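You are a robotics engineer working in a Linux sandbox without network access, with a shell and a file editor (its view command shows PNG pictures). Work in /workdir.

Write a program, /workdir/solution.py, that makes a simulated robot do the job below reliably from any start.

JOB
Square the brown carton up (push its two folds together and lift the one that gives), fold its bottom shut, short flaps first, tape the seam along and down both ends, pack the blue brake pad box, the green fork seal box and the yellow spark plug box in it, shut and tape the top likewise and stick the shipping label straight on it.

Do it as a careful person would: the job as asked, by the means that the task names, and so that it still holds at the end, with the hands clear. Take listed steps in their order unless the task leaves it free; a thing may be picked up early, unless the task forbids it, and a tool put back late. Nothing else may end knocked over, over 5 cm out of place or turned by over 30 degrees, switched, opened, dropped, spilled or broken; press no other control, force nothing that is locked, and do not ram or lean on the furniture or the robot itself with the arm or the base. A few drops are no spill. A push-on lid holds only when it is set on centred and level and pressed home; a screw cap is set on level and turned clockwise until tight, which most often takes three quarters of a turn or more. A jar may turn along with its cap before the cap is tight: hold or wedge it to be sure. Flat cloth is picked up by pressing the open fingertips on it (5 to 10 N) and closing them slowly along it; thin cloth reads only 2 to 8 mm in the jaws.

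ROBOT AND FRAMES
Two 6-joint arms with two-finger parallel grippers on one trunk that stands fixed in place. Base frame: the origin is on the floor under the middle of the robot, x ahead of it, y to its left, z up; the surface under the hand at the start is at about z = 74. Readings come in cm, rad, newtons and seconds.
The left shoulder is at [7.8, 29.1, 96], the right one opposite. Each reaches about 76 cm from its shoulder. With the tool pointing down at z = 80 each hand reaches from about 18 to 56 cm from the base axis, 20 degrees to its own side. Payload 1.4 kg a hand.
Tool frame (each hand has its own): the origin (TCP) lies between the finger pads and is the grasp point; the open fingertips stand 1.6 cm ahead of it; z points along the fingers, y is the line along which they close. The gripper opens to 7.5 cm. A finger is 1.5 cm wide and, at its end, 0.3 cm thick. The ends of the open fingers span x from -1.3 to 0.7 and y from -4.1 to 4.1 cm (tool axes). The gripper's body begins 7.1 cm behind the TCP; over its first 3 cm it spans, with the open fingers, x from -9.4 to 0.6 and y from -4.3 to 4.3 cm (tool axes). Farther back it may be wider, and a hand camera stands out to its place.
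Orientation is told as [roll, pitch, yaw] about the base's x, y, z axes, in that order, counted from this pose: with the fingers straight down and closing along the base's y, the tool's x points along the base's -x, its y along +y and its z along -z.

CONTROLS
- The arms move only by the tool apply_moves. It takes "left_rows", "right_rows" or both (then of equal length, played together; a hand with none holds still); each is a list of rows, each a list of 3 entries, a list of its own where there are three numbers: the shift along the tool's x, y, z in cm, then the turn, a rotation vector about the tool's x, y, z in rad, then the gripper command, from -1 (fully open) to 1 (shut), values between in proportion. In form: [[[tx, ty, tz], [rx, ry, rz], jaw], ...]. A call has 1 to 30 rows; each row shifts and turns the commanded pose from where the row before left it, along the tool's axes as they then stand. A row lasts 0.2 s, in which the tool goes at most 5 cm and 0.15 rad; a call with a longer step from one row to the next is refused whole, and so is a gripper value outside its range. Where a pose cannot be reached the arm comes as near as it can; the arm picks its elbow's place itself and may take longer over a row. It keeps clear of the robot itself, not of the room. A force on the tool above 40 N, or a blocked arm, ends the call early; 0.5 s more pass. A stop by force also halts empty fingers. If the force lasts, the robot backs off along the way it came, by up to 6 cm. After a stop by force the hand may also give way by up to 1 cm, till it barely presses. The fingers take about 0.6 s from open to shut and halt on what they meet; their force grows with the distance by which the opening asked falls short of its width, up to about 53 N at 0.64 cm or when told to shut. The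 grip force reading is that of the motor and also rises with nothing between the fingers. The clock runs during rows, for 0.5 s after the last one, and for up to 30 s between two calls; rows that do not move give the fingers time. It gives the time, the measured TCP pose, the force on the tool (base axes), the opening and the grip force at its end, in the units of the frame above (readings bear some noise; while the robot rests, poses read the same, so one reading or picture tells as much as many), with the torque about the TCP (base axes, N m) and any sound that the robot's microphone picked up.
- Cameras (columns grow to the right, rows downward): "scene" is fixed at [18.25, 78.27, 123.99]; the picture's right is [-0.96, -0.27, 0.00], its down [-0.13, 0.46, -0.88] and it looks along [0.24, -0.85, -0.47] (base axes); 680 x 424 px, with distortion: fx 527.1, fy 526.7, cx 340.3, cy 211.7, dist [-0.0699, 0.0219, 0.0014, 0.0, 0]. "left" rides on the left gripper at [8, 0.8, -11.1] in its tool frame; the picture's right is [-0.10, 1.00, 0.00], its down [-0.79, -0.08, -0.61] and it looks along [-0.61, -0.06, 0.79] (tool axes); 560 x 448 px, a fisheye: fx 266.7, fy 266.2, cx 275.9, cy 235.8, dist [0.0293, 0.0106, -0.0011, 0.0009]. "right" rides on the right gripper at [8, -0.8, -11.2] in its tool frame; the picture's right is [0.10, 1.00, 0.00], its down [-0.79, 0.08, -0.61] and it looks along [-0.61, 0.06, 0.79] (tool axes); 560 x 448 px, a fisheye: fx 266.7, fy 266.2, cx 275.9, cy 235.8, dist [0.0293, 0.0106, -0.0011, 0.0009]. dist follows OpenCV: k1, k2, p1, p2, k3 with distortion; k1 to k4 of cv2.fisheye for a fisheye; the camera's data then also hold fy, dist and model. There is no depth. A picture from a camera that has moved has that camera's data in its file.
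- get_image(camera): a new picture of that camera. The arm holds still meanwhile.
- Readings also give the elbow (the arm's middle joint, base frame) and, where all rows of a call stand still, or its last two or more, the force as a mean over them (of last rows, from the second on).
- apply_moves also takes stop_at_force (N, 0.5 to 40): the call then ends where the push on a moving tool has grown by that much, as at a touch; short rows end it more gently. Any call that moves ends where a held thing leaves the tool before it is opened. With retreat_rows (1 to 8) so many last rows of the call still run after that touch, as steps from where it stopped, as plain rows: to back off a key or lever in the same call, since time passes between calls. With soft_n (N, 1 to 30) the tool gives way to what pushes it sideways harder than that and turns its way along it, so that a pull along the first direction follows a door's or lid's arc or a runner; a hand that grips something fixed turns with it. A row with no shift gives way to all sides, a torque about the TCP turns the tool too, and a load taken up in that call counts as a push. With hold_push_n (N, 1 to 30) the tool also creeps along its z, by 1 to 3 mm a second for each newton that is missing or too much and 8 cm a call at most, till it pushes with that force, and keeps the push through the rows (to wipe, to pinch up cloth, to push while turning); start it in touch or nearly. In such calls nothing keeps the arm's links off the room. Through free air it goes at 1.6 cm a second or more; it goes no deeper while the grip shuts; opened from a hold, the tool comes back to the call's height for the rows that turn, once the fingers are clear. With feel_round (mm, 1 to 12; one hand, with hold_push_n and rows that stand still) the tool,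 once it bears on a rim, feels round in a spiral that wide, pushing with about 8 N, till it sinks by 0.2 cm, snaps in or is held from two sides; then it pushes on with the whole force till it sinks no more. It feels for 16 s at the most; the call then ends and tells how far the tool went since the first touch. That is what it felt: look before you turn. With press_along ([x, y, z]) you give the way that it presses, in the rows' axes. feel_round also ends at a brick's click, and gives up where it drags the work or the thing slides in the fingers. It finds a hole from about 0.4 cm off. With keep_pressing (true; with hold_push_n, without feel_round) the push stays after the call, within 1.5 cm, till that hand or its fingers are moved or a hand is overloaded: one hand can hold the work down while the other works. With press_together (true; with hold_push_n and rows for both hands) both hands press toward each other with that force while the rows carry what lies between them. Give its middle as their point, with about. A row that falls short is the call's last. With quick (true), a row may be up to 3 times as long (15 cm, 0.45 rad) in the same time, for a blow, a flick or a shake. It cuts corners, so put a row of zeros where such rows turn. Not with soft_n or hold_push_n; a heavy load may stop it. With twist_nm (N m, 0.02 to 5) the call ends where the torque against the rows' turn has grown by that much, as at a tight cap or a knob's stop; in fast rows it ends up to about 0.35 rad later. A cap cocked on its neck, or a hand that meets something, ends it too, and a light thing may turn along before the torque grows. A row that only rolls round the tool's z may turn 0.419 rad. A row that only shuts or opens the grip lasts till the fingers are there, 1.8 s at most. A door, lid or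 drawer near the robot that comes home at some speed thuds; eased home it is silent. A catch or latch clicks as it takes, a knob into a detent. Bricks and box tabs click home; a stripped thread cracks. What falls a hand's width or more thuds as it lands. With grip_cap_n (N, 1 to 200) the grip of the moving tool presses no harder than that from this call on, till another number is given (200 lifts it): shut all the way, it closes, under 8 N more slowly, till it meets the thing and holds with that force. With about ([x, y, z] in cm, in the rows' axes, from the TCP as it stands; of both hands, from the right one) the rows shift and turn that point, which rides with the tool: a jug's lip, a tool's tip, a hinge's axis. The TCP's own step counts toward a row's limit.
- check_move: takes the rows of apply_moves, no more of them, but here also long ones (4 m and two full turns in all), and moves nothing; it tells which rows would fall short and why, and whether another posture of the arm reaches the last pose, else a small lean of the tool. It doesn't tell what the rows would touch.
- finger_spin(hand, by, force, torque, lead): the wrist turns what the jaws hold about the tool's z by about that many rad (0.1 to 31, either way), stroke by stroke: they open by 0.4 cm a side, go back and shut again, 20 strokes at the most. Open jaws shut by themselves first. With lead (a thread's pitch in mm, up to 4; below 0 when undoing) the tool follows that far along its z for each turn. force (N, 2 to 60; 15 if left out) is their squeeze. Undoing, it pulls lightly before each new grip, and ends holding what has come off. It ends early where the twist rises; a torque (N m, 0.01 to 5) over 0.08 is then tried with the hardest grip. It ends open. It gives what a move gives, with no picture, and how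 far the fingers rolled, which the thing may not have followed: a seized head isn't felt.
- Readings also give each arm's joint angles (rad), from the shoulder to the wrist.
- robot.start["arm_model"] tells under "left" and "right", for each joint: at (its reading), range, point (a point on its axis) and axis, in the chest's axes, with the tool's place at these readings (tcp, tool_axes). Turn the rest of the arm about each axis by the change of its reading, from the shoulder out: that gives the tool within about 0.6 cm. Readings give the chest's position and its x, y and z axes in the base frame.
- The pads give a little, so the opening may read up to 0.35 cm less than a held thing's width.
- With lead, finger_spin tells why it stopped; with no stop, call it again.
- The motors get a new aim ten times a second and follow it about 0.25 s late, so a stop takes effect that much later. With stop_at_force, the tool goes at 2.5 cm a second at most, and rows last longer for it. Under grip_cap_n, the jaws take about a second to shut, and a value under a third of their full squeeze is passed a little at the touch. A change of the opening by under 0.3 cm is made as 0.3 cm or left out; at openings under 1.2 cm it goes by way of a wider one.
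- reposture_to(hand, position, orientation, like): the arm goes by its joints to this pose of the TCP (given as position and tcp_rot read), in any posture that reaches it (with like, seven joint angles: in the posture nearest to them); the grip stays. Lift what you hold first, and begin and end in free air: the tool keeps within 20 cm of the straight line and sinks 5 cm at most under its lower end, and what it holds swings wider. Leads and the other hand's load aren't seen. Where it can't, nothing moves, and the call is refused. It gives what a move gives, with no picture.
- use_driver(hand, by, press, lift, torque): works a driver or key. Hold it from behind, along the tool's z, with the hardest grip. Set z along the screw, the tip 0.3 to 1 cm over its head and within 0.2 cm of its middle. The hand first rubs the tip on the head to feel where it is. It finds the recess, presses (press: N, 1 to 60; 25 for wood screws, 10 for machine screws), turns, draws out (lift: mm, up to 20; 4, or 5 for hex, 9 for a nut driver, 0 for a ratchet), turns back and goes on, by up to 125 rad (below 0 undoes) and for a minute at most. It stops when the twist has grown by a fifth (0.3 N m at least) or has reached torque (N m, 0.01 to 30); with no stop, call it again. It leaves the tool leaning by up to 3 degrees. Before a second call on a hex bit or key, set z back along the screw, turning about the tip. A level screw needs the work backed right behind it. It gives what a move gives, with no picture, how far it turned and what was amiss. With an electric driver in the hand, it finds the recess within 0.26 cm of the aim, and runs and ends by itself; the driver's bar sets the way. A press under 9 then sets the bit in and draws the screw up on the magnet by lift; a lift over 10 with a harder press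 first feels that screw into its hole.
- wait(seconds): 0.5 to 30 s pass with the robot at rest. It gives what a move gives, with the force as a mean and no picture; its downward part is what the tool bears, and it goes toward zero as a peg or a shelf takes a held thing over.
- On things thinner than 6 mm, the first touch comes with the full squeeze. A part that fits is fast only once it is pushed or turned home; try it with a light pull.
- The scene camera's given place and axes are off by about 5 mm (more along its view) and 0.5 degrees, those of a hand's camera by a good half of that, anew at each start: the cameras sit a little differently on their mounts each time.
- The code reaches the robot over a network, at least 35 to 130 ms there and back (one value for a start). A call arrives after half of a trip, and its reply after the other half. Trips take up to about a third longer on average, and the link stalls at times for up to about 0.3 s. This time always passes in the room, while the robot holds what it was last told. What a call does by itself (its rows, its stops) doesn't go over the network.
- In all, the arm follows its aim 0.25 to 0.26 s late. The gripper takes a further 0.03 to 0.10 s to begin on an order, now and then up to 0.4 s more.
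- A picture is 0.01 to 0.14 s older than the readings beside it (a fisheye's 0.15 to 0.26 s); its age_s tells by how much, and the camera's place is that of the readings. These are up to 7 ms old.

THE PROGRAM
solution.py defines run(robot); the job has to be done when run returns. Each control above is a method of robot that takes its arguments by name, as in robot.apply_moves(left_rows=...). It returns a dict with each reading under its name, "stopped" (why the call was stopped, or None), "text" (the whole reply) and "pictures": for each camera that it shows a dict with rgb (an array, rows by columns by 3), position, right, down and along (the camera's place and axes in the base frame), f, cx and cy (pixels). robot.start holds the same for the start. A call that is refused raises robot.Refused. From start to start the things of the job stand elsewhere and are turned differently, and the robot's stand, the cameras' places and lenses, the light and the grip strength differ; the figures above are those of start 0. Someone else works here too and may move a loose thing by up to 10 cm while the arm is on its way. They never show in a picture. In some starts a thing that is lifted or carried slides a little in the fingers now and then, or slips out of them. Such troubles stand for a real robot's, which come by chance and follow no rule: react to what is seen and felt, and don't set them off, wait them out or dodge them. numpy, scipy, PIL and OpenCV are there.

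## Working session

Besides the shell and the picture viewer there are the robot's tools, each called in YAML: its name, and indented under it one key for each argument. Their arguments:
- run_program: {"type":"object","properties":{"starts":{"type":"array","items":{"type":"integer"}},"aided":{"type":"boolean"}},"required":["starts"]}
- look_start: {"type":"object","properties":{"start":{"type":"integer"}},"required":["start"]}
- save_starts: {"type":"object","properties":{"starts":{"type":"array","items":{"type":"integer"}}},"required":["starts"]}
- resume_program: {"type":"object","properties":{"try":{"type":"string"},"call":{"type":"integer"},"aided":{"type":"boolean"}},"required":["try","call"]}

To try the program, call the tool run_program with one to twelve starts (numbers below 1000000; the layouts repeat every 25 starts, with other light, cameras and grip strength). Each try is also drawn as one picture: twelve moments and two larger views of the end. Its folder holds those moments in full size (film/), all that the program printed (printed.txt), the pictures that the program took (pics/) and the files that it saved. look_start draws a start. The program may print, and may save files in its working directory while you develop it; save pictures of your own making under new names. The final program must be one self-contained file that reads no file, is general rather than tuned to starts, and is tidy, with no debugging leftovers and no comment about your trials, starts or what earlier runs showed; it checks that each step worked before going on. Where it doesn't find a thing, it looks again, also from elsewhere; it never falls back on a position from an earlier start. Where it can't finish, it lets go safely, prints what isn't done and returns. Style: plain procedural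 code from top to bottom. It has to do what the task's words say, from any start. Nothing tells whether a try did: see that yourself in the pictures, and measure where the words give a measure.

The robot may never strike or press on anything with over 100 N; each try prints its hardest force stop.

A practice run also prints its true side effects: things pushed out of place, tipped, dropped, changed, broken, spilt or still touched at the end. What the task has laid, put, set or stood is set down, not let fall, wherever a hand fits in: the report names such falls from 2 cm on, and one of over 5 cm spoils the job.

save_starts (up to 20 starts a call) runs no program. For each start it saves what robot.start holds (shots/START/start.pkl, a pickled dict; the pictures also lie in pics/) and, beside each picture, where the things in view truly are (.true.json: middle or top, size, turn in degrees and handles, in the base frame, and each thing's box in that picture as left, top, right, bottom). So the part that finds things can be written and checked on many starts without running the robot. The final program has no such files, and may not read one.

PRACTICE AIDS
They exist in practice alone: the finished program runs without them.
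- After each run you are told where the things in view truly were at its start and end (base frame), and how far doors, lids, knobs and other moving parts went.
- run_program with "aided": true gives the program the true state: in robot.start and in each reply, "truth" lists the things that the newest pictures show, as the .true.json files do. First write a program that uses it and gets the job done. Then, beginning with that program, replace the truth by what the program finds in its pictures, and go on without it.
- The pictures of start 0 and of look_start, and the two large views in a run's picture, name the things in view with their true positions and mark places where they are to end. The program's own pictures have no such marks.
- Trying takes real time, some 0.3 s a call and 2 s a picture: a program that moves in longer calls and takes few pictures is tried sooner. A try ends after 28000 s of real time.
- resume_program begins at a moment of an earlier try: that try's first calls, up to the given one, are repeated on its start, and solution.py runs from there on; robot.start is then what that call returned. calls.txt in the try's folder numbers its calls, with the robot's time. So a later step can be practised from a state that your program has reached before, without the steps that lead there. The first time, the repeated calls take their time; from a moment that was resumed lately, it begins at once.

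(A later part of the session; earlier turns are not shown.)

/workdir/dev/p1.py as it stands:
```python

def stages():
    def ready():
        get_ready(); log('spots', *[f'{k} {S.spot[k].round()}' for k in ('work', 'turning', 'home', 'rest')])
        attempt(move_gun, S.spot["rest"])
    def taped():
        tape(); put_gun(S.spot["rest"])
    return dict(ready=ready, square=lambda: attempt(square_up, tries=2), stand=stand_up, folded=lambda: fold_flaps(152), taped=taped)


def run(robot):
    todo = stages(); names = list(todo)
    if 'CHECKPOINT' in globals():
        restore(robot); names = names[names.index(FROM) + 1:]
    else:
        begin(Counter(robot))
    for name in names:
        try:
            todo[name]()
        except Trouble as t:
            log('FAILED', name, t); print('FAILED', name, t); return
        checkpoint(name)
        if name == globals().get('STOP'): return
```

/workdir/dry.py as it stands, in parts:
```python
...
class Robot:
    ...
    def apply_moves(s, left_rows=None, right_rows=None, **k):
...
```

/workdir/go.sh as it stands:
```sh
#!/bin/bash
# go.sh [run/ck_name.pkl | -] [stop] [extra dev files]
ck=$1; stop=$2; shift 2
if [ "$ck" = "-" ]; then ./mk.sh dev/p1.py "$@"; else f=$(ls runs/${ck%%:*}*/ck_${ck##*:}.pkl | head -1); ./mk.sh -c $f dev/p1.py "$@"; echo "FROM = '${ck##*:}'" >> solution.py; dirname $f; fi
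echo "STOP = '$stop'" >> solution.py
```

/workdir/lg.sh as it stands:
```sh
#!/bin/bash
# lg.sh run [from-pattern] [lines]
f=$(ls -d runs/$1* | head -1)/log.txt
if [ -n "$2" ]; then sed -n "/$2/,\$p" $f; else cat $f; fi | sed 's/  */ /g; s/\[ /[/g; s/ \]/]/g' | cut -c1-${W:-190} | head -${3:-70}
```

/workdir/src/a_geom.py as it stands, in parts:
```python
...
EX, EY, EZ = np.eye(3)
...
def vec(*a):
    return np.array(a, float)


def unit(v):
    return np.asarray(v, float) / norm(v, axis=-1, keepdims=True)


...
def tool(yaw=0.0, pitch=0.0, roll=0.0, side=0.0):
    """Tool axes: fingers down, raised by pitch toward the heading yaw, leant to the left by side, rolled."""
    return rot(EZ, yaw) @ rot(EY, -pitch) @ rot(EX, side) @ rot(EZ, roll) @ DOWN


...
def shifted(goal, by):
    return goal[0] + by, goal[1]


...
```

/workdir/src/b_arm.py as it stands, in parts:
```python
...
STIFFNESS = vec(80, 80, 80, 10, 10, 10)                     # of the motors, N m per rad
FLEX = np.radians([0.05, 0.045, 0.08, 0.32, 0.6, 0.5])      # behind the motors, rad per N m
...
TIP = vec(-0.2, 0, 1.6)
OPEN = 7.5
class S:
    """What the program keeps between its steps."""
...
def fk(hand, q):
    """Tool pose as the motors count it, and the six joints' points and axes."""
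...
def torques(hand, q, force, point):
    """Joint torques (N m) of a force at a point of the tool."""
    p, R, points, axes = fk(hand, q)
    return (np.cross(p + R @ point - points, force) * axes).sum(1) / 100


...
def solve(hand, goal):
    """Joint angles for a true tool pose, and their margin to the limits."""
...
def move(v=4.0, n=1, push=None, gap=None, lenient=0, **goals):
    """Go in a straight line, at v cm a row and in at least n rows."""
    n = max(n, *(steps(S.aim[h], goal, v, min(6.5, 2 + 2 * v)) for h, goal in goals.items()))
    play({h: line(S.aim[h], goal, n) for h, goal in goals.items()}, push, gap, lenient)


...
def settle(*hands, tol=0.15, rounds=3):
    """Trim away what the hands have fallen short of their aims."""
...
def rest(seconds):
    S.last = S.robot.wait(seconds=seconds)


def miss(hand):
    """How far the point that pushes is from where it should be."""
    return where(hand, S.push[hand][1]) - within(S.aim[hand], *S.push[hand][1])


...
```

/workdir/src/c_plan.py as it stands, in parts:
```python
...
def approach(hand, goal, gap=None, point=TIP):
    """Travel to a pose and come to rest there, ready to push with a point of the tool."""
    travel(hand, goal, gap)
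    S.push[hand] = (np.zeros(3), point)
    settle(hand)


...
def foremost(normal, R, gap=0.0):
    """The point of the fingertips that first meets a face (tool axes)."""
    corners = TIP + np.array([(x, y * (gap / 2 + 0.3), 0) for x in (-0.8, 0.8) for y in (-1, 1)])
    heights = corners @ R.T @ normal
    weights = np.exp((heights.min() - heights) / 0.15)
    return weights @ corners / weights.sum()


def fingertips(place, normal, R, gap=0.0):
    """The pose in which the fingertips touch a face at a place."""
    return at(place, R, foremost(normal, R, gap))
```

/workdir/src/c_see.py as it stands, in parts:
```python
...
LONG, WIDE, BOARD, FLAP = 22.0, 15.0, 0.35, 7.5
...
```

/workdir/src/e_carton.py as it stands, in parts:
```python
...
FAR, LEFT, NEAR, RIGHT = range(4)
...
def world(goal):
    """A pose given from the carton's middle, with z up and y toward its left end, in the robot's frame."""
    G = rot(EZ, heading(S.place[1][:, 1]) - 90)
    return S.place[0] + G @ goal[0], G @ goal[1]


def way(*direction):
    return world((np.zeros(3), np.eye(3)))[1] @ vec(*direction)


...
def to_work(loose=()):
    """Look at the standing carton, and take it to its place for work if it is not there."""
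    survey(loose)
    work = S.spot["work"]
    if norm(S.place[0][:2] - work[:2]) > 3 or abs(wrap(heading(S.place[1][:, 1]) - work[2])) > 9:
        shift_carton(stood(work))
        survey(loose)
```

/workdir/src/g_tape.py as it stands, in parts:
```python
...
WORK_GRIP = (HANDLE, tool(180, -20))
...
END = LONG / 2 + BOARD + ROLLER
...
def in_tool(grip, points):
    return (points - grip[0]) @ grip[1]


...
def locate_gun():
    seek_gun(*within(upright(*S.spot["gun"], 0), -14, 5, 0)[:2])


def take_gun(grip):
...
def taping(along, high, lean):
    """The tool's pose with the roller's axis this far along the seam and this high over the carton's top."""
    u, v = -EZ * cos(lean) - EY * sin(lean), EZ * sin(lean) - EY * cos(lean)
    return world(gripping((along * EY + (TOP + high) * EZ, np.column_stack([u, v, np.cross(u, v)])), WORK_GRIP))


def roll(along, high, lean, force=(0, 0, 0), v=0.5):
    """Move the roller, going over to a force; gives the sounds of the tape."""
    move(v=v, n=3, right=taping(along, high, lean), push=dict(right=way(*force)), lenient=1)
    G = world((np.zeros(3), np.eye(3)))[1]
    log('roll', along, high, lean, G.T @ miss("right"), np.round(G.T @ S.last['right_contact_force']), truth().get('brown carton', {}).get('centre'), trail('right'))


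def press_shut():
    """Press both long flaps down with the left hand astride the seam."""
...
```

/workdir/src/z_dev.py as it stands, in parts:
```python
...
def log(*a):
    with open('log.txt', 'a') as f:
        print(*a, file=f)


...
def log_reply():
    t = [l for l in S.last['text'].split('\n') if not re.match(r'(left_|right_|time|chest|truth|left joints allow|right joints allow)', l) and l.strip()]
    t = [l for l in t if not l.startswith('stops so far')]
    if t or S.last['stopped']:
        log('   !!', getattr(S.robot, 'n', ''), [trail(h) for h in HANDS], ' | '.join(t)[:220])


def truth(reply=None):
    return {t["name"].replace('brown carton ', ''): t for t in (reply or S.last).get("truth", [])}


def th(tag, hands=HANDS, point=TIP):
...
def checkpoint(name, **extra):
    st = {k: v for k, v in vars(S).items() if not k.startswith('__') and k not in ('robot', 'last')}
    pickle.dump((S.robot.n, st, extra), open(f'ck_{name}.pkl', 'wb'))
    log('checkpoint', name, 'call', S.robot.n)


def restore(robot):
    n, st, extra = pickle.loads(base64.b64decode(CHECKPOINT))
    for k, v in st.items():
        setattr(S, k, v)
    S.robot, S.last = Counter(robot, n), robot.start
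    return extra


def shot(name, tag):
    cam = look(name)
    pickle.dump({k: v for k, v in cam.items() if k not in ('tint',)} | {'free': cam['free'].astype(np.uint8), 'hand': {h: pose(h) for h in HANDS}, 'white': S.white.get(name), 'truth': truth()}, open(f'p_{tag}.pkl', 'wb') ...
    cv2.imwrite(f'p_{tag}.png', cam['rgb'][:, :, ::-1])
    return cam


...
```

```bash
cd /workdir; cat mk.sh; cat > dev/e33.py <<'EOF'

def run(robot):
    restore(robot)
    to_work((FAR, NEAR))
    locate_gun()
    take_gun(WORK_GRIP)
    approach("right", taping(-END - 4, -5.8, 0), point=in_tool(WORK_GRIP, np.zeros(3)))
    checkpoint('gun')
    press_shut()
    checkpoint('pressed')
    h = 'left'
    q = solve(h, S.aim[h])[0]
    lead = fk(h, q + torques(h, q, -EZ, TIP) * (1 / STIFFNESS + FLEX))[0] - fk(h, q)[0]
    log('lead per N', lead)
    still = [[[0, 0, 0], [0, 0, 0], 1 - 2 * S.gap[h] / OPEN]] * 25
    for f, d in ((12, lead), (16, lead), (20, lead)):
        S.last = S.robot.apply_moves(left_rows=still, hold_push_n=f, press_along=(S.cmd[h][1].T @ unit(d)).round(3).tolist(), keep_pressing=True)
        log(S.last['text'][:1500] if f == 12 else ''); log_reply(); th('hold%d' % f, ['left'])
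        move(right=shifted(S.aim['right'], 0.5 * EZ)); th('after', ['left'])
        rest(3); th('later', ['left'])
EOF
./go.sh 069:folded x dev/e33.py
```

```text
#!/bin/bash
# mk.sh [-c checkpoint.pkl] files...
ck=""; if [ "$1" = "-c" ]; then ck=$2; shift 2; fi
cat src/[a-y]_*.py src/z_dev.py > solution.py
if [ -n "$ck" ]; then echo "CHECKPOINT = '$(base64 -w0 $ck)'" >> solution.py; python3 -c "import pickle;print('resume at call',pickle.load(open('$ck','rb'))[0])"; fi
cat "$@" >> solution.py; python3 -m py_compile solution.py
resume at call 353
runs/069_start1
```

resume_program:
  try: "069_start1"
  call: 353
  aided: true

```text
start 1: the program ran to its end; ended at 738 s after 49 calls; force stops 0; side effects: pc carton back bottom is still touched; pc carton front bottom is still touched; pc gun is still touched; picture: runs/072_start1/film.png
truly, at the start (base frame, cm): brown carton middle [48.0, -12.0, 74.2], turned -90.0 degrees; blue brake pad box middle [46.6, 25.2, 75.8], turned -9.0 degrees; brown carton inside top [43.5, -12.0, 81.8], turned -90.0 degrees; green fork seal box middle [43.9, 10.5, 75.7], turned -10.0 degrees; yellow spark plug box middle [45.8, 17.7, 75.7], turned -8.0 degrees; shipping label middle [59.9, 13.0, 81.5], turned -90.0 degrees; brown carton left bottom flap middle [39.5, -8.5, 74.8], turned to 0.0 degrees (shut 90.0, open 0.0); brown carton front bottom flap middle [39.1, -12.0, 74.2], turned to 0.0 degrees (shut 90.0, open 0.0); brown carton left wall middle [48.0, -8.5, 74.8], turned to 2.0 degrees (shut 90.0, open 0.0); brown carton back bottom flap middle [39.1, -27.0, 75.1], turned to 0.0 degrees (shut 90.0, open 0.0); brown carton right bottom flap middle [39.5, -30.5, 74.4], turned to -0.0 degrees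 (shut 90.0, open 0.0); brown carton back wall middle [48.0, -27.0, 75.1], turned to 178.0 degrees (shut 90.0, open 0.0); brown carton left top flap middle [56.5, -8.5, 74.8], turned to 0.0 degrees (shut 90.0, open 0.0); brown carton front top flap middle [56.9, -12.0, 74.2], turned to 0.0 degrees (shut 90.0, open 0.0); brown carton right wall middle [48.0, -30.5, 74.4], turned to 2.0 degrees (shut 90.0, open 0.0); brown carton back top flap middle [56.9, -27.0, 75.1], turned to 0.0 degrees (shut 90.0, open 0.0)
truly, at the end (base frame, cm): brown carton middle [40.6, -25.6, 86.6], turned -55.0 degrees; brown carton inside top [46.9, -21.2, 91.1], turned -55.0 degrees; green fork seal box middle [43.9, 10.5, 75.7], turned -10.0 degrees; yellow spark plug box middle [45.8, 17.7, 75.7], turned -8.0 degrees; shipping label middle [59.9, 13.0, 81.5], turned -90.0 degrees; brown carton back bottom flap middle [50.5, -19.5, 92.4], turned to 80.3 degrees (shut 90.0, open 0.0); brown carton front bottom flap middle [43.7, -23.4, 92.0], turned to 85.1 degrees (shut 90.0, open 0.0); brown carton right bottom flap middle [51.5, -27.4, 91.1], turned to 93.2 degrees (shut 90.0, open 0.0); brown carton left bottom flap middle [42.8, -15.5, 91.0], turned to 94.2 degrees (shut 90.0, open 0.0); red tape gun middle [56.6, -38.2, 98.2], turned 162.0 degrees; brown carton back wall middle [53.6, -17.4, 86.6], turned to 92.6 degrees (shut 90.0, open 0.0); brown carton right wall middle [53.5, -30.7, 86.6], turned to 87.4 degrees (shut 90.0, open 0.0); brown carton left wall middle [40.7, -12.3, 86.6], turned to 87.4 degrees (shut 90.0, open 0.0); brown carton back top flap middle [53.5, -17.4, 77.8], turned to 0.8 degrees (shut 90.0, open 0.0); brown carton front top flap middle [40.7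, -25.6, 77.8], turned to 0.9 degrees (shut 90.0, open 0.0); brown carton right top flap middle [53.5, -30.7, 78.1], turned to -0.0 degrees (shut 90.0, open 0.0)
truly, parts that move: brown carton left bottom flap turns from 90 (shut) to 0 (open) degrees: 0 at the start, 0 to 94.2 on the way, 94.2 at the end; brown carton front bottom flap turns from 90 (shut) to 0 (open) degrees: 0 at the start, 0 to 85.1 on the way, 85.1 at the end; brown carton left wall turns from 90 (shut) to 0 (open) degrees: 2 at the start, 2 to 88.7 on the way, 87.4 at the end; brown carton back bottom flap turns from 90 (shut) to 0 (open) degrees: 0 at the start, 0 to 84.1 on the way, 80.3 at the end; brown carton right bottom flap turns from 90 (shut) to 0 (open) degrees: -0 at the start, -0 to 93.3 on the way, 93.2 at the end; brown carton back wall turns from 90 (shut) to 0 (open) degrees: 178 at the start, 91.3 to 178 on the way, 92.6 at the end; brown carton left top flap turns from 90 (shut) to 0 (open) degrees: 0 at the start, 0 to 0 on the way, -0 at the end; brown carton front top flap turns from 90 (shut) to 0 (open) degrees: 0 at the start, 0 to 0.9 on the way, 0.9 at the end
```

```bash
cd /workdir; W=260 ./lg.sh 072 "checkpoint gun" 60
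```

```text
checkpoint gun call 380
decide press the flaps shut [46.36] 1.0
carton [-0.09 0.2 -0. 90.85] [0.97 0.55 0.82] [1. 0.84 0.97] err [-0.15 -0.26 0.] spread 0.04 sq 88.5
p2 #389 [40.5, -25.4, 86.6] -55.0 90 bb=69 fb=71 lb=94 rb=93 bt=1 ft=1 lw=89 L[43.8 -17.2 94.1] e[0.1 0.1 0.7] F[0 -1 7] g6.0 d5.4/9
p3 #390 [40.5, -25.4, 86.6] -55.0 90 bb=84 fb=85 lb=94 rb=93 bt=1 ft=1 lw=89 L[44.1 -17.5 93.] e[0.4 -0.2 1.1] F[0 0 10] g4.5 d8.9/14
force [-0. -0. -7.9]
carton [0.01 -0.69 -0.45 89.91] [0.81 0.73 0.86] [0.95 0.96 1.] err [-0.24 -0.98 0.] spread 0.08 sq 88.7
checkpoint pressed call 393
lead per N [-0.3 0.38 -0.87]
time: 713.5
left_position: [44.95, -17.33, 94.75]
left_tcp_rot: [0.059, -0.995, -0.993]
left_contact_force: [0.4, -0.5, 2.8]
left_mean force: [1.49, -1.8, 11.3]
left_wrist_torque: [-0.03, 0.01, 0.04]
left_finger_gap: 4.47
left_grip_force: 0.6
left_joint angles: [0.876, 0.688, 0.0, 1.318, 0.14, 1.532, -0.065]
left_elbow: [18.0, 15.59, 116.4]
right_position: [57.75, -37.31, 105.7]
right_tcp_rot: [0.187, -1.204, 0.432]
right_contact_force: [-0.2, -0.2, -2.4]
right_mean force: [3.04, -1.43, -3.73]
right_wrist_torque: [0.07, -0.04, 0.05]
right_finger_gap: 2.18
right_grip_force: 51.4
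right_joint angles: [-0.372, 0.401, 0.0, 1.424, 0.356, 0.661, -0.433]
right_elbow: [17.49, -34.51, 120.29]
left joints allow a turn about the tool's z of: [1.92, -2.094]
chest position: [0.0, 0.02, 96.0]
chest axes: [[1.0, 0.0, 0.0], [0.0, 1.0, 0.0], [0.0, 0.0, 1.0]]
stops so far: 1
stopped in row 25 (left hand): the arm was blocked (hand on something outside); the commanded pose is now the measured one
 !! 394 ['10.7/24', '5.3/12'] stopped in row 25 (left hand): the arm was blocked (hand on something outside); the commanded pose is now the measured one
hold12 #394 [40.5, -25.4, 86.6] -55.0 90 bb=76 fb=79 lb=94 rb=93 bt=1 ft=1 lw=89 L[45.5 -19.2 94.1] e[1.8 -1.9 2.2] F[0 0 3] g4.5 d10.7/24
after #395 [40.5, -25.4, 86.6] -55.0 90 bb=75 fb=78 lb=94 rb=93 bt=1 ft=1 lw=89 L[45.6 -19.3 94.2] e[1.9 -2. 2.3] F[0 0 3] g4.5 d10.8/24
later #396 [40.5, -25.4, 86.6] -55.0 90 bb=74 fb=78 lb=94 rb=93 bt=1 ft=1 lw=89 L[45.6 -19.3 94.3] e[1.9 -2. 2.4] F[0 0 3] g4.5 d10.9/24

 !! 397 ['12.1/37', '7.4/16'] stopped in row 25 (left hand): the arm was blocked (hand on something outside); the commanded pose is now the measured one
hold16 #397 [40.5, -25.4, 86.6] -55.0 90 bb=72 fb=77 lb=94 rb=93 bt=1 ft=1 lw=89 L[46.9 -20.8 94.6] e[3.2 -3.5 2.7] F[0 1 2] g4.5 d12.1/37
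after #398 [40.5, -25.4, 86.6] -55.0 90 bb=70 fb=76 lb=94 rb=93 bt=1 ft=1 lw=89 L[46.9 -20.8 94.7] e[3.2 -3.5 2.8] F[1 1 1] g4.5 d12.2/38
later #399 [40.5, -25.4, 86.6] -55.0 90 bb=70 fb=76 lb=94 rb=93 bt=1 ft=1 lw=89 L[47. -20.8 94.8] e[3.3 -3.5 2.9] F[0 0 2] g4.5 d12.3/38

hold20 #400 [40.6, -25.6, 86.6] -55.0 90 bb=76 fb=82 lb=94 rb=93 bt=1 ft=1 lw=87 L[48.6 -22.8 93.9] e[4.9 -5.5 2.] F[-2 2 7] g4.5 d13.4/47
after #401 [40.6, -25.6, 86.6] -55.0 90 bb=80 fb=84 lb=94 rb=93 bt=1 ft=1 lw=87 L[48.8 -23.1 93.6] e[5.1 -5.8 1.7] F[-2 3 7] g4.5 d13.6/48
later #402 [40.6, -25.6, 86.6] -55.0 90 bb=80 fb=85 lb=94 rb=93 bt=1 ft=1 lw=87 L[48.9 -23.2 93.5] e[5.2 -5.9 1.6] F[-2 3 8] g4.5 d13.6/49
```

```bash
cd /workdir; W=150 ./lg.sh 060 "" 24; W=150 ./lg.sh 058 "" 24;  W=150 ./lg.sh 059 "" 16
```

```text
press along -12.6 high -6.8 aside -0.1 [4. -7. -3.]
 !! 259 heard: rip, rip
up along -12.5 high -3.0 aside -0.1 [2. -6. -7.]
off along -12.5 high -2.7 aside 0.3 [-3. 1. -6.]
over along -12.8 high 0.3 aside 0.1 [-2. 0. -6.]
over along -9.6 high 0.4 aside 0.0 [3. -0. -1.]
s along -10.2 high 0.5 aside 0.1 [-3. 0. -7.]
 !! 266 heard: rip
down along -10.3 high -0.2 aside 0.4 [-0. 0. 1.]
up along -10.4 high 0.2 aside 0.3 [-3. 1. -5.]
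hop along -6.8 high 0.7 aside -0.1 [2. -0. -3.]
 !! 272 heard: rip
down along -7.3 high -0.2 aside 0.2 [2. 0. 3.]
up along -7.2 high 0.2 aside 0.4 [-2. 1. -6.]
hop along -3.2 high 0.7 aside -0.0 [3. -0. -2.]
 !! 278 heard: rip
down along -3.9 high -0.2 aside 0.4 [2. 1. 2.]
let go #281 [35.0, -16.7, 86.6] -71.0 90 bb=90 fb=90 lb=92 rb=95 bt=1 ft=1 lt=1 lw=91 L[39.2 -6. 95.9] e[-0. 0.1 0.] F[4 -3 1] g4.5 R[45.6 -20.8 112.]
up along -3.9 high 0.4 aside 0.4 [-2. 1. -7.]
hop along 0.7 high 0.4 aside 0.3 [2. -0. -3.]
 !! 288 heard: rip
down along 0.3 high -0.2 aside 0.3 [2. 1. 2.]
up along 0.3 high 0.5 aside 0.5 [-2. -0. -7.]
hop along 5.3 high 0.1 aside 0.5 [-3. -2. -6.]
press #258 [35.0, -16.7, 86.6] -71.0 90 bb=90 fb=90 lb=92 rb=95 bt=1 ft=1 lt=1 lw=91 R[46.1 -26.6 86.3] e[0.1 -0. -0.1] F[4 -6 -4] g2.2
 {'name': 'red tape gun', 'centre': [47.9, -30.6, 100.8], 'size': [30.7, 12.5, 5.8], 'yaw': -2.0, 'tilt': 91, 'foot_top_z': [85.3, 116.2], 'handles': 
 !! 259 heard: rip
up #259 [35.0, -16.7, 86.6] -71.0 90 bb=90 fb=90 lb=92 rb=95 bt=1 ft=1 lt=1 lw=91 R[46.6 -26.3 89.4] e[0.7 0.2 0.5] F[1 -4 -7] g2.2
 !! 260 heard: rip
up #260 [35.0, -16.7, 86.6] -71.0 90 bb=90 fb=90 lb=92 rb=95 bt=1 ft=1 lt=1 lw=91 R[45.9 -23.3 92.6] e[-0.1 3.3 1.2] F[0 0 -5] g2.2
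corner #261 [35.0, -16.7, 86.6] -71.0 90 bb=90 fb=90 lb=92 rb=95 bt=1 ft=1 lt=1 lw=91 R[44.5 -22.4 93.2] e[-1.3 3.6 0.1] F[-1 0 -6] g2.2
top #262 [35.0, -16.7, 86.6] -71.0 90 bb=90 fb=90 lb=92 rb=95 bt=1 ft=1 lt=1 lw=91 R[43.9 -21.3 92.9] e[-1.4 3.4 -0.2] F[3 0 -2] g2.2
 !! 263 heard: snap, rip
top #263 [35.0, -16.7, 86.6] -71.0 90 bb=90 fb=90 lb=92 rb=95 bt=1 ft=1 lt=1 lw=91 R[43.7 -20.9 92.8] e[-1.3 2.8 -0.2] F[2 -1 4] g2.2
 !! 264 heard: rip, rip
top #264 [35.0, -16.7, 86.6] -71.0 90 bb=90 fb=90 lb=93 rb=95 bt=1 ft=1 lt=1 lw=91 R[42.8 -17.4 92.8] e[-1.1 2.9 -0.2] F[0 -1 2] g2.2
 !! 265 heard: rip
top #265 [35.0, -16.7, 86.6] -71.0 90 bb=90 fb=90 lb=93 rb=95 bt=1 ft=1 lt=1 lw=91 R[41.7 -13.7 92.8] e[-1. 2.8 -0.2] F[1 -1 1] g2.2
checkpoint half call 266
let go #268 [35.0, -16.7, 86.6] -71.0 90 bb=90 fb=90 lb=93 rb=95 bt=1 ft=1 lt=1 lw=91 R[41.7 -13.7 92.9] e[-1. 2.9 -0.2] F[2 -1 3] g2.2
 !! 270 heard: rip, rip, rip
top #270 [35.0, -16.7, 86.6] -71.0 90 bb=90 fb=90 lb=92 rb=95 lt=1 lw=91 R[40.6 -6.8 93.] e[-0.2 4.1 -0.] F[-2 -3 0] g2.2
 {'name': 'orange spares tray', 'centre': [45.4, 17.8, 74.7], 'size': [24.0, 16.0, 1.4], 'yaw': -99.0, 'tilt': 0, 'foot_top_z': [74.0, 75.4]}
 !! 271 heard: snap
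top #271 [35.3, -17.4, 86.6] -72.0 90 bb=90 fb=90 lb=92 rb=95 bt=1 lt=1 lw=91 R[37.6 1.4 88.2] e[-1.3 6.6 -4.9] F[-1 -5 -6] g2.2
checkpoint end call 272
corner #273 [35.3, -17.4, 86.6] -72.0 90 bb=90 fb=90 lb=92 rb=95 bt=1 lt=1 lw=91 R[37.7 1.3 90.1] e[-0.5 4.3 -2.7] F[0 -5 -5] g2.2
down #274 [35.3, -17.4, 86.6] -72.0 90 bb=90 fb=90 lb=92 rb=95 bt=1 lt=1 lw=91 R[38. -1.4 89.3] e[-0.1 1.3 -1.6] F[-1 0 -2] g2.2
3N along 1.5 high -0.2 aside -0.1 [-2. -2. -3.]
0N along 1.5 high -0.3 aside -0.0 [-3. -1. -8.]
up1 along 1.5 high 0.8 aside -0.2 [-3. -1. -7.]
up2 along 1.5 high 1.8 aside -0.2 [-1. -1. -7.]
on along 3.7 high 1.1 aside -0.2 [-1. -1. -2.]
 !! 276 heard: rip
down along 3.7 high -0.2 aside -0.3 [2. 2. -0.]
2N along 5.5 high -0.3 aside -0.2 [-2. -3. -4.]
1N along 7.6 high -0.3 aside -0.2 [-3. -2. -6.]
0N along 9.9 high -0.2 aside -0.1 [-1. -2. -7.]
up1 along 9.9 high 0.9 aside -0.2 [-2. -3. -6.]
up2 along 9.9 high 1.8 aside -0.3 [-1. -2. -8.]
up3 along 9.9 high 2.9 aside -0.4 [-2. -2. -7.]
up4 along 9.9 high 3.8 aside -0.4 [-3. -2. -6.]
up5 along 9.9 high 4.9 aside -0.3 [-1. -2. -7.]
up6 along 9.9 high 5.9 aside -0.4 [-2. -2. -7.]
```

```bash
cd /workdir; cat > dev/e34.py <<'EOF'

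def run(robot):
    restore(robot)
    def state(tag):
        G = world((np.zeros(3), np.eye(3)))[1]
        log(tag, 'L', G.T @ miss('left'), np.round(G.T @ S.last['left_contact_force'], 1))
    roll(-END - 1.5, -5.8, 0); settle('right')
    for a in (-1, -0.5, 0):
        roll(-END + a, -5.8, 0)
    for f in (1, 2, 3, 4, 5, 6):
        roll(-END, -5.8, 0, (0, f, 0)); state('f%d' % f)
    G = world((np.zeros(3), np.eye(3)))[1]
    for h in (-4.8, -3.8, -2.8, -1.8):
        a = (G.T @ miss('right'))[1]
        S.place = shifted(S.place, a * G[:, 1])
        roll(-END, h, 0, (0, 5, 0)); state('up')
    shot('scene', 'a')
    roll(-END - 11, -3, 0, v=1)
EOF
./go.sh 072:pressed x dev/e34.py
```

```text
resume at call 393
runs/072_start1
```

resume_program:
  try: "072_start1"
  call: 393
  aided: true

```text
start 1: the program ran to its end; ended at 733 s after 19 calls; force stops 0; side effects: pc carton back bottom is still touched; pc carton front bottom is still touched; pc gun is still touched; picture: runs/073_start1/film.png
truly, at the start (base frame, cm): brown carton middle [48.0, -12.0, 74.2], turned -90.0 degrees; blue brake pad box middle [46.6, 25.2, 75.8], turned -9.0 degrees; brown carton inside top [43.5, -12.0, 81.8], turned -90.0 degrees; green fork seal box middle [43.9, 10.5, 75.7], turned -10.0 degrees; yellow spark plug box middle [45.8, 17.7, 75.7], turned -8.0 degrees; shipping label middle [59.9, 13.0, 81.5], turned -90.0 degrees; brown carton left bottom flap middle [39.5, -8.5, 74.8], turned to 0.0 degrees (shut 90.0, open 0.0); brown carton front bottom flap middle [39.1, -12.0, 74.2], turned to 0.0 degrees (shut 90.0, open 0.0); brown carton left wall middle [48.0, -8.5, 74.8], turned to 2.0 degrees (shut 90.0, open 0.0); brown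 carton back bottom flap middle [39.1, -27.0, 75.1], turned to 0.0 degrees (shut 90.0, open 0.0); brown carton right bottom flap middle [39.5, -30.5, 74.4], turned to -0.0 degrees (shut 90.0, open 0.0); brown carton back wall middle [48.0, -27.0, 75.1], turned to 178.0 degrees (shut 90.0, open 0.0); brown carton left top flap middle [56.5, -8.5, 74.8], turned to 0.0 degrees (shut 90.0, open 0.0); brown carton front top flap middle [56.9, -12.0, 74.2], turned to 0.0 degrees (shut 90.0, open 0.0); brown carton right wall middle [48.0, -30.5, 74.4], turned to 2.0 degrees (shut 90.0, open 0.0); brown carton back top flap middle [56.9, -27.0, 75.1], turned to 0.0 degrees (shut 90.0, open 0.0)
truly, at the end (base frame, cm): brown carton middle [30.6, -12.4, 86.6], turned -54.0 degrees; blue brake pad box middle [46.6, 25.2, 75.8], turned -9.0 degrees; brown carton inside top [36.7, -7.8, 91.1], turned -54.0 degrees; green fork seal box middle [43.9, 10.5, 75.7], turned -10.0 degrees; shipping label middle [59.9, 13.0, 81.5], turned -90.0 degrees; brown carton right bottom flap middle [41.4, -13.9, 91.1], turned to 93.2 degrees (shut 90.0, open 0.0); brown carton right wall middle [43.6, -17.1, 86.6], turned to 87.4 degrees (shut 90.0, open 0.0); red tape gun middle [55.9, -34.9, 103.3], turned 13.0 degrees; brown carton back bottom flap middle [40.2, -6.1, 91.8], turned to 88.2 degrees (shut 90.0, open 0.0); brown carton front bottom flap middle [33.6, -10.1, 91.9], turned to 86.8 degrees (shut 90.0, open 0.0); brown carton back wall middle [43.3, -3.8, 86.6], turned to 92.6 degrees (shut 90.0, open 0.0); brown carton right top flap middle [43.5, -17.1, 78.1], turned to -0.0 degrees (shut 90.0, open 0.0); brown carton left bottom flap middle [32.4, -2.2, 91.0], turned to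 94.2 degrees (shut 90.0, open 0.0); brown carton back top flap middle [43.3, -3.8, 77.8], turned to 0.8 degrees (shut 90.0, open 0.0); brown carton front top flap middle [30.6, -12.4, 77.8], turned to 0.7 degrees (shut 90.0, open 0.0); brown carton left wall middle [30.3, 0.9, 86.6], turned to 87.4 degrees (shut 90.0, open 0.0)
truly, parts that move: brown carton left bottom flap turns from 90 (shut) to 0 (open) degrees: 0 at the start, 0 to 94.2 on the way, 94.2 at the end; brown carton front bottom flap turns from 90 (shut) to 0 (open) degrees: 0 at the start, 0 to 88.1 on the way, 86.8 at the end; brown carton left wall turns from 90 (shut) to 0 (open) degrees: 2 at the start, 2 to 88.7 on the way, 87.4 at the end; brown carton back bottom flap turns from 90 (shut) to 0 (open) degrees: 0 at the start, 0 to 88.2 on the way, 88.2 at the end; brown carton right bottom flap turns from 90 (shut) to 0 (open) degrees: -0 at the start, -0 to 93.3 on the way, 93.2 at the end; brown carton back wall turns from 90 (shut) to 0 (open) degrees: 178 at the start, 91.3 to 178 on the way, 92.6 at the end; brown carton left top flap turns from 90 (shut) to 0 (open) degrees: 0 at the start, 0 to 0 on the way, -0 at the end; brown carton front top flap turns from 90 (shut) to 0 (open) degrees: 0 at the start, 0 to 0.7 on the way, 0.7 at the end
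```

```bash
cd /workdir; W=160 ./lg.sh 073 "" 60
```

```text
roll -14.0 -5.8 0 [0.12 0.29 0.17] [2. -5. -2.] [40.5, -25.4, 86.6] 4.2/8
roll -13.5 -5.8 0 [0.11 -0.09 0.08] [2. -4. -3.] [40.5, -25.4, 86.6] 4.2/9
roll -13.0 -5.8 0 [0.19 0.09 0.09] [2. -3. -3.] [40.5, -25.4, 86.6] 4.2/9
roll -12.5 -5.8 0 [0.22 0.15 0.14] [3. -5. -2.] [40.5, -25.4, 86.6] 4.1/9
roll -12.5 -5.8 0 [0.19 0.18 0.03] [2. -6. -3.] [40.5, -25.4, 86.6] 3.8/6
f1 L [0.27 -0.43 0.96] [-0.8 0.4 9.4]
roll -12.5 -5.8 0 [0.17 0.12 0.02] [1. -5. -4.] [40.5, -25.4, 86.6] 3.6/5
f2 L [0.28 -0.41 0.93] [0.1 -0.1 9.]
roll -12.5 -5.8 0 [0.19 0.14 -0.01] [2. -7. -2.] [40.5, -25.4, 86.6] 3.7/6
f3 L [0.28 -0.41 0.92] [-0.5 -0.3 10.]
roll -12.5 -5.8 0 [0.18 0.09 -0.] [2. -8. -3.] [40.5, -25.4, 86.6] 4.2/8
f4 L [0.28 -0.41 0.9] [-0.6 1.1 9.2]
roll -12.5 -5.8 0 [0.1 1.94 -0.1] [2. -6. -4.] [39.2, -23.7, 86.6] 4.1/8
f5 L [0.29 -0.4 0.88] [0.9 1.2 9.2]
roll -12.5 -5.8 0 [-0.23 3.77 -0.15] [2. -7. -2.] [37.8, -22.2, 86.6] 4.2/8
f6 L [0.3 -0.41 0.84] [0.7 0.3 9.3]
roll -12.5 -4.8 0 [-0.15 3.14 -0.11] [2. -7. -3.] [36.0, -19.7, 86.6] 3.5/6
up L [0.32 -0.41 0.8] [-0.1 0.8 9.5]
roll -12.5 -3.8 0 [-0.23 2.19 -0.22] [1. -8. -3.] [34.8, -18.1, 86.6] 3.9/7
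up L [0.33 -0.37 0.81] [-0.2 0.5 9.3]
roll -12.5 -2.8 0 [-0.4 3.31 -0.14] [2. -7. -3.] [32.8, -15.5, 86.6] 3.3/6
up L [0.33 -0.37 0.79] [-0.4 1. 8.7]
roll -12.5 -1.8 0 [-0.61 3.69 -0.22] [2. -4. -2.] [30.6, -12.4, 86.6] 3.1/5
up L [0.34 -0.4 0.72] [0.5 0.9 7.9]
roll -23.5 -3 0 [-0.17 0.04 0.04] [-3. 4. -7.] [30.6, -12.4, 86.6] 3.1/7
```

```bash
cd /workdir; cat > dev/e35.py <<'EOF'

def run(robot):
    restore(robot)
    R = world((np.zeros(3), tool(-90, 65)))[1]
    n = way(0, 1, 0)
    back = lambda off: fingertips(world((vec(0, LONG / 2 + BOARD + off, 0), np.eye(3)))[0], n, R, OPEN)
    approach('left', back(3), OPEN, foremost(n, R, OPEN))
    move(v=1, left=back(0.5)); settle('left')
    def both(high, f, off=0.0):
        move(v=0.5, n=3, left=back(0), right=taping(-END - off, high, 0), push=dict(left=-f * n, right=f * n), lenient=1)
        G = world((np.zeros(3), np.eye(3)))[1]
        log('f', f, 'high', high, 'R', G.T @ miss('right'), np.round(G.T @ S.last['right_contact_force']), 'L', G.T @ miss('left'), np.round(G.T @ S.last['left_contact_force']), truth().get('brown carton', {}).get('centre'))
    for f in (2, 3, 4, 5, 6.5, 8):
        move(v=1, right=taping(-END - 1, -5.8, 0)); settle('right')
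        both(-5.8, 0)
        both(-5.8, f)
        both(-1.5, f)
        both(-1.5, 0, 0.5)
        move(v=1.5, right=taping(-END - 10, -3, 0))
    shot('right', 'a')
EOF
./go.sh 072:gun x dev/e35.py
```

```text
resume at call 380
runs/072_start1
```

resume_program:
  try: "072_start1"
  call: 380
  aided: true

```text
start 1: the program ran to its end; ended at 789 s after 61 calls; force stops 0; side effects: none; picture: runs/074_start1/film.png
truly, at the start (base frame, cm): brown carton middle [48.0, -12.0, 74.2], turned -90.0 degrees; blue brake pad box middle [46.6, 25.2, 75.8], turned -9.0 degrees; brown carton inside top [43.5, -12.0, 81.8], turned -90.0 degrees; green fork seal box middle [43.9, 10.5, 75.7], turned -10.0 degrees; yellow spark plug box middle [45.8, 17.7, 75.7], turned -8.0 degrees; shipping label middle [59.9, 13.0, 81.5], turned -90.0 degrees; brown carton left bottom flap middle [39.5, -8.5, 74.8], turned to 0.0 degrees (shut 90.0, open 0.0); brown carton front bottom flap middle [39.1, -12.0, 74.2], turned to 0.0 degrees (shut 90.0, open 0.0); brown carton left wall middle [48.0, -8.5, 74.8], turned to 2.0 degrees (shut 90.0, open 0.0); brown carton back bottom flap middle [39.1, -27.0, 75.1], turned to 0.0 degrees (shut 90.0, open 0.0); brown carton right bottom flap middle [39.5, -30.5, 74.4], turned to -0.0 degrees (shut 90.0, open 0.0); brown carton back wall middle [48.0, -27.0, 75.1], turned to 178.0 degrees (shut 90.0, open 0.0); brown carton left top flap middle [56.5, -8.5, 74.8], turned to 0.0 degrees (shut 90.0, open 0.0); brown carton front top flap middle [56.9, -12.0, 74.2], turned to 0.0 degrees (shut 90.0, open 0.0); brown carton right wall middle [48.0, -30.5, 74.4], turned to 2.0 degrees (shut 90.0, open 0.0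); brown carton back top flap middle [56.9, -27.0, 75.1], turned to 0.0 degrees (shut 90.0, open 0.0)
truly, at the end (base frame, cm): brown carton middle [41.3, -27.2, 86.6], turned -52.0 degrees; blue brake pad box middle [46.6, 25.2, 75.8], turned -9.0 degrees; brown carton inside top [47.4, -22.5, 91.1], turned -52.0 degrees; green fork seal box middle [43.9, 10.5, 75.7], turned -10.0 degrees; shipping label middle [59.9, 13.0, 81.5], turned -90.0 degrees; brown carton left wall middle [40.6, -13.8, 86.6], turned to 88.4 degrees (shut 90.0, open 0.0); brown carton left bottom flap middle [42.9, -16.9, 91.1], turned to 94.0 degrees (shut 90.0, open 0.0); brown carton left top flap middle [40.6, -13.8, 78.2], turned to -0.0 degrees (shut 90.0, open 0.0); brown carton back wall middle [53.7, -18.0, 86.6], turned to 91.6 degrees (shut 90.0, open 0.0); brown carton back bottom flap middle [51.5, -19.8, 94.3], turned to 47.1 degrees (shut 90.0, open 0.0); brown carton front bottom flap middle [43.6, -25.5, 94.3], turned to 47.6 degrees (shut 90.0, open 0.0); brown carton back top flap middle [53.6, -18.1, 77.8], turned to 0.6 degrees (shut 90.0, open 0.0); brown carton front top flap middle [41.4, -27.2, 77.8], turned to 0.6 degrees (shut 90.0, open 0.0); brown carton right bottom flap middle [52.1, -28.4, 91.1], turned to 93.2 degrees (shut 90.0, open 0.0); brown carton right wall middle [54.4, -31.4, 86.6], turned to 88.4 degrees (shut 90.0, open 0.0); brown carton right top flap middle [54.4, -31.4, 78.2], turned to -0.0 degrees (shut 90.0, open 0.0)
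truly, parts that move: brown carton left bottom flap turns from 90 (shut) to 0 (open) degrees: 0 at the start, 0 to 94.2 on the way, 94 at the end; brown carton front bottom flap turns from 90 (shut) to 0 (open) degrees: 0 at the start, 0 to 47.7 on the way, 47.6 at the end; brown carton left wall turns from 90 (shut) to 0 (open) degrees: 2 at the start, 2 to 88.5 on the way, 88.4 at the end; brown carton back bottom flap turns from 90 (shut) to 0 (open) degrees: 0 at the start, 0 to 47.2 on the way, 47.1 at the end; brown carton right bottom flap turns from 90 (shut) to 0 (open) degrees: -0 at the start, -0 to 93.3 on the way, 93.2 at the end; brown carton back wall turns from 90 (shut) to 0 (open) degrees: 178 at the start, 91.5 to 178 on the way, 91.6 at the end; brown carton left top flap turns from 90 (shut) to 0 (open) degrees: 0 at the start, 0 to 0 on the way, -0 at the end; brown carton front top flap turns from 90 (shut) to 0 (open) degrees: 0 at the start, 0 to 0.7 on the way, 0.6 at the end
```

```bash
cd /workdir; W=160 ./lg.sh 074 "" 60
```

```text
f 0 high -5.8 R [0.58 0.06 0.37] [2. -3. 1.] L [0.31 -0.15 0.3] [-0. 3. 1.] [40.4, -25.4, 86.6]
f 2 high -5.8 R [0.29 2.34 -0.13] [2. -3. 0.] L [0.34 -0.26 0.39] [-0. 4. 1.] [40.4, -25.4, 86.6]
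f 2 high -1.5 R [0.76 2.22 0.65] [-1. 1. -1.] L [0.33 -0.28 0.4] [-0. 3. 0.] [40.4, -25.4, 86.6]
f 0 high -1.5 R [0.79 0.12 0.8] [-2. 4. -2.] L [0.39 -0.29 0.43] [0. 2. 0.] [40.4, -25.4, 86.6]
f 0 high -5.8 R [0.69 -0.22 0.42] [2. -4. 2.] L [0.38 -0.31 0.39] [1. 2. 1.] [40.4, -25.4, 86.6]
f 3 high -5.8 R [0.13 3.93 -0.11] [2. -3. 0.] L [0.38 -0.35 0.44] [-0. 4. 0.] [40.4, -25.5, 86.6]
f 3 high -1.5 R [0.47 3.81 0.25] [-1. 1. -3.] L [0.38 -0.38 0.47] [1. 4. 1.] [40.4, -25.6, 86.6]
f 0 high -1.5 R [0.74 0.14 0.81] [-1. 4. -2.] L [0.41 -0.43 0.55] [-0. 1. 1.] [40.4, -25.6, 86.6]
f 0 high -5.8 R [0.37 -0.19 0.45] [1. -4. 1.] L [0.39 -0.42 0.47] [-1. 1. 0.] [40.4, -25.6, 86.6]
f 4 high -5.8 R [-0.32 5.81 -0.05] [2. -3. 1.] L [0.44 -0.66 0.85] [-0. 3. 0.] [40.6, -25.8, 86.6]
f 4 high -1.5 R [-0. 5.89 0.57] [-2. 2. -2.] L [0.44 -0.68 0.88] [-0. 3. 1.] [40.6, -25.9, 86.6]
f 0 high -1.5 R [0.69 0.27 0.86] [-2. 3. -3.] L [0.42 -0.48 0.54] [-0. 1. 0.] [40.6, -25.9, 86.6]
f 0 high -5.8 R [0.89 -0.5 0.6] [1. -4. 2.] L [0.42 -0.44 0.42] [-0. 2. 0.] [40.6, -25.9, 86.6]
f 5 high -5.8 R [-0.2 6.97 0.09] [1. -2. -0.] L [0.39 -0.95 1.23] [0. 3. 1.] [40.8, -26.1, 86.6]
f 5 high -1.5 R [-0.09 7.52 0.26] [-0. 1. -2.] L [0.38 -0.98 1.27] [-0. 3. 1.] [40.8, -26.2, 86.6]
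f 0 high -1.5 R [0.8 0.27 1.] [-2. 3. -1.] L [0.42 -0.83 1.] [0. 0. 1.] [40.8, -26.2, 86.6]
f 0 high -5.8 R [0.49 -0.13 0.4] [1. -4. 1.] L [0.41 -0.77 0.83] [-1. 1. 0.] [40.8, -26.2, 86.6]
f 6.5 high -5.8 R [-1.18 10.48 0.11] [2. -2. -0.] L [0.45 -1.52 2.08] [0. 2. 0.] [41.1, -26.8, 86.6]
f 6.5 high -1.5 R [-0.83 10.39 0.44] [-0. 2. -3.] L [0.45 -1.55 2.12] [-0. 2. 0.] [41.1, -26.8, 86.6]
f 0 high -1.5 R [0.53 0.63 0.61] [-2. 3. -2.] L [0.44 -0.97 1.11] [0. -0. 2.] [41.1, -26.8, 86.6]
f 0 high -5.8 R [0.74 -0.47 0.63] [2. -3. 1.] L [0.42 -0.75 0.75] [0. 0. 1.] [41.1, -26.8, 86.6]
f 8 high -5.8 R [-1.62 12.67 0.72] [2. -3. 0.] L [0.44 -1.88 2.63] [0. 3. 0.] [41.3, -27.1, 86.6]
f 8 high -1.5 R [-1.52 13.05 1.01] [-0. 2. -1.] L [0.45 -1.94 2.72] [-0. 2. 0.] [41.3, -27.2, 86.6]
f 0 high -1.5 R [0.85 0.16 1.01] [-2. 3. -1.] L [0.4 -0.96 1.02] [1. -0. 2.] [41.3, -27.2, 86.6]
```

View /workdir/runs/074_start1/film.png

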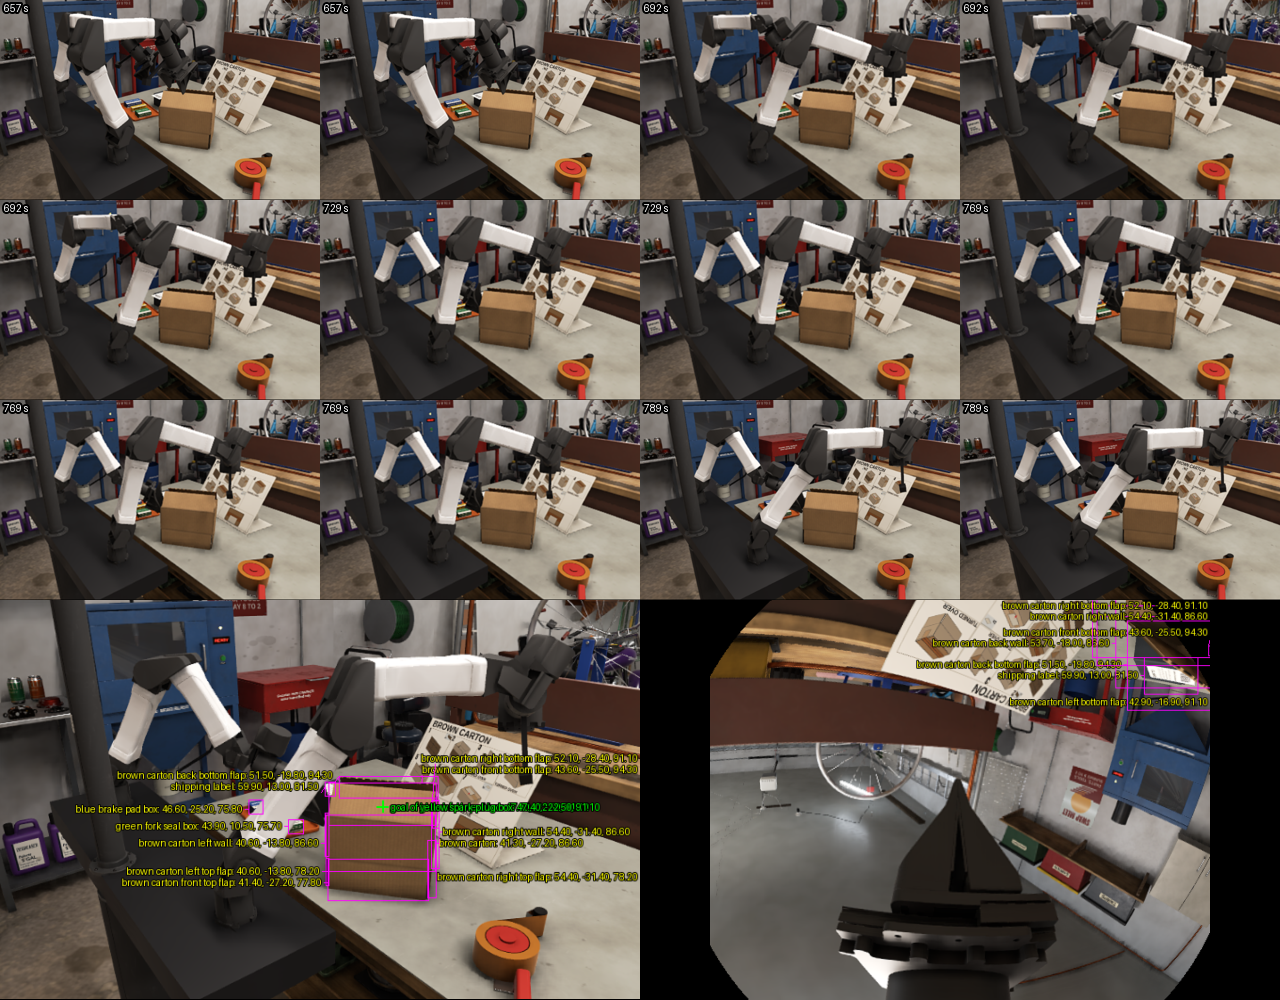

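```bash
cd /workdir; W=160 ./lg.sh 072 "" 8; grep -n "" runs/072_start1/calls.txt | sed -n '1,3p;25,32p' | cut -c1-150; head -5 runs/074_start1/calls.txt | cut -c1-150
```

```text
carton [0.02 0.07 0.11 91.33 48.67 45.62] [0.93 0.59 0.91] [0.97 0.93 0.99] err [-0.05 -0.46 0.] spread 0.02 sq 88.5
gun [55.38 -56.67 28.94] 0.71 0.81
gun again [-0.21 -0. 0.27] 0.8414634146341463
gun #374 [40.4, -25.4, 86.6] -55.0 90 bb=47 fb=48 lb=94 rb=93 ft=1 lw=88 R[36.8 -63.4 78.3] e[-0.1 -0.2 0.] F[0 0 -6] g2.2 d3.5/5
checkpoint gun call 380
decide press the flaps shut [46.36] 1.0
carton [-0.09 0.2 -0. 90.85] [0.97 0.55 0.82] [1. 0.84 0.97] err [-0.15 -0.26 0.] spread 0.04 sq 88.5
p2 #389 [40.5, -25.4, 86.6] -55.0 90 bb=69 fb=71 lb=94 rb=93 bt=1 ft=1 lw=89 L[43.8 -17.2 94.1] e[0.1 0.1 0.7] F[0 -1 7] g6.0 d5.4/9
1:1 3.9 s apply_moves
2:2 4.0 s get_image
3:3 9.6 s apply_moves
25:25 51.8 s apply_moves
26:26 51.8 s get_image
27:27 55.8 s apply_moves
28:28 57.0 s apply_moves
29:29 57.0 s get_image
30:30 63.7 s apply_moves
31:31 65.1 s apply_moves
32:32 66.3 s apply_moves
1 3.9 s apply_moves
2 4.0 s get_image
3 9.6 s apply_moves
4 10.8 s apply_moves
5 10.8 s get_image
```

```bash
cd /workdir; wc -l runs/07[2-4]*/calls.txt; paste <(sed -n '352,356p;372,384p' runs/072_start1/calls.txt) <(sed -n '352,356p;372,384p' runs/074_start1/calls.txt); cat runs/074_start1/printed.txt; ls runs/074_start1 runs/074_start1/film
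```

```text
  402 runs/072_start1/calls.txt
  412 runs/073_start1/calls.txt
  441 runs/074_start1/calls.txt
 1255 total
352 656.7 s get_image	352 656.7 s get_image
353 656.8 s get_image	353 656.8 s get_image
354 658.7 s apply_moves	354 658.7 s apply_moves
355 659.9 s apply_moves	355 659.9 s apply_moves
356 660.7 s apply_moves	356 660.7 s apply_moves
372 682.2 s apply_moves	372 682.2 s apply_moves
373 683.4 s apply_moves	373 683.4 s apply_moves
374 684.5 s apply_moves	374 685.4 s apply_moves
375 684.6 s get_image	375 685.4 s get_image
376 691.4 s apply_moves	376 692.3 s apply_moves
377 692.8 s apply_moves	377 693.6 s apply_moves
378 693.8 s apply_moves	378 694.6 s apply_moves
379 694.8 s apply_moves	379 695.6 s apply_moves
380 695.7 s apply_moves	380 696.6 s apply_moves
381 698.0 s apply_moves	381 703.1 s apply_moves
382 699.0 s apply_moves	382 704.1 s apply_moves
383 700.0 s apply_moves	383 705.1 s apply_moves
384 700.9 s apply_moves	384 706.1 s apply_moves
runs/074_start1:
calls.txt
cams.pkl
film
film.png
log.txt
p_a.pkl
p_a.png
pics
printed.txt
solution.py

runs/074_start1/film:
00_657s.png
01_657s.png
02_692s.png
03_692s.png
04_692s.png
05_729s.png
06_729s.png
07_769s.png
08_769s.png
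09_769s.png
10_789s.png
11_789s.png
```

```bash
cd /workdir; python3 - <<'EOF'
s=open('dev/e35.py').read()
s=s.replace("""    restore(robot)
""","""    restore(robot)
    to_work((FAR, NEAR))
    locate_gun()
    take_gun(WORK_GRIP)
    approach("right", taping(-END - 4, -5.8, 0), point=in_tool(WORK_GRIP, np.zeros(3)))
    shot('right', 'held'); shot('scene', 'helds')
""")
open('dev/e35.py','w').write(s)
EOF
./go.sh 069:folded x dev/e35.py
```

```text
resume at call 353
runs/069_start1
```

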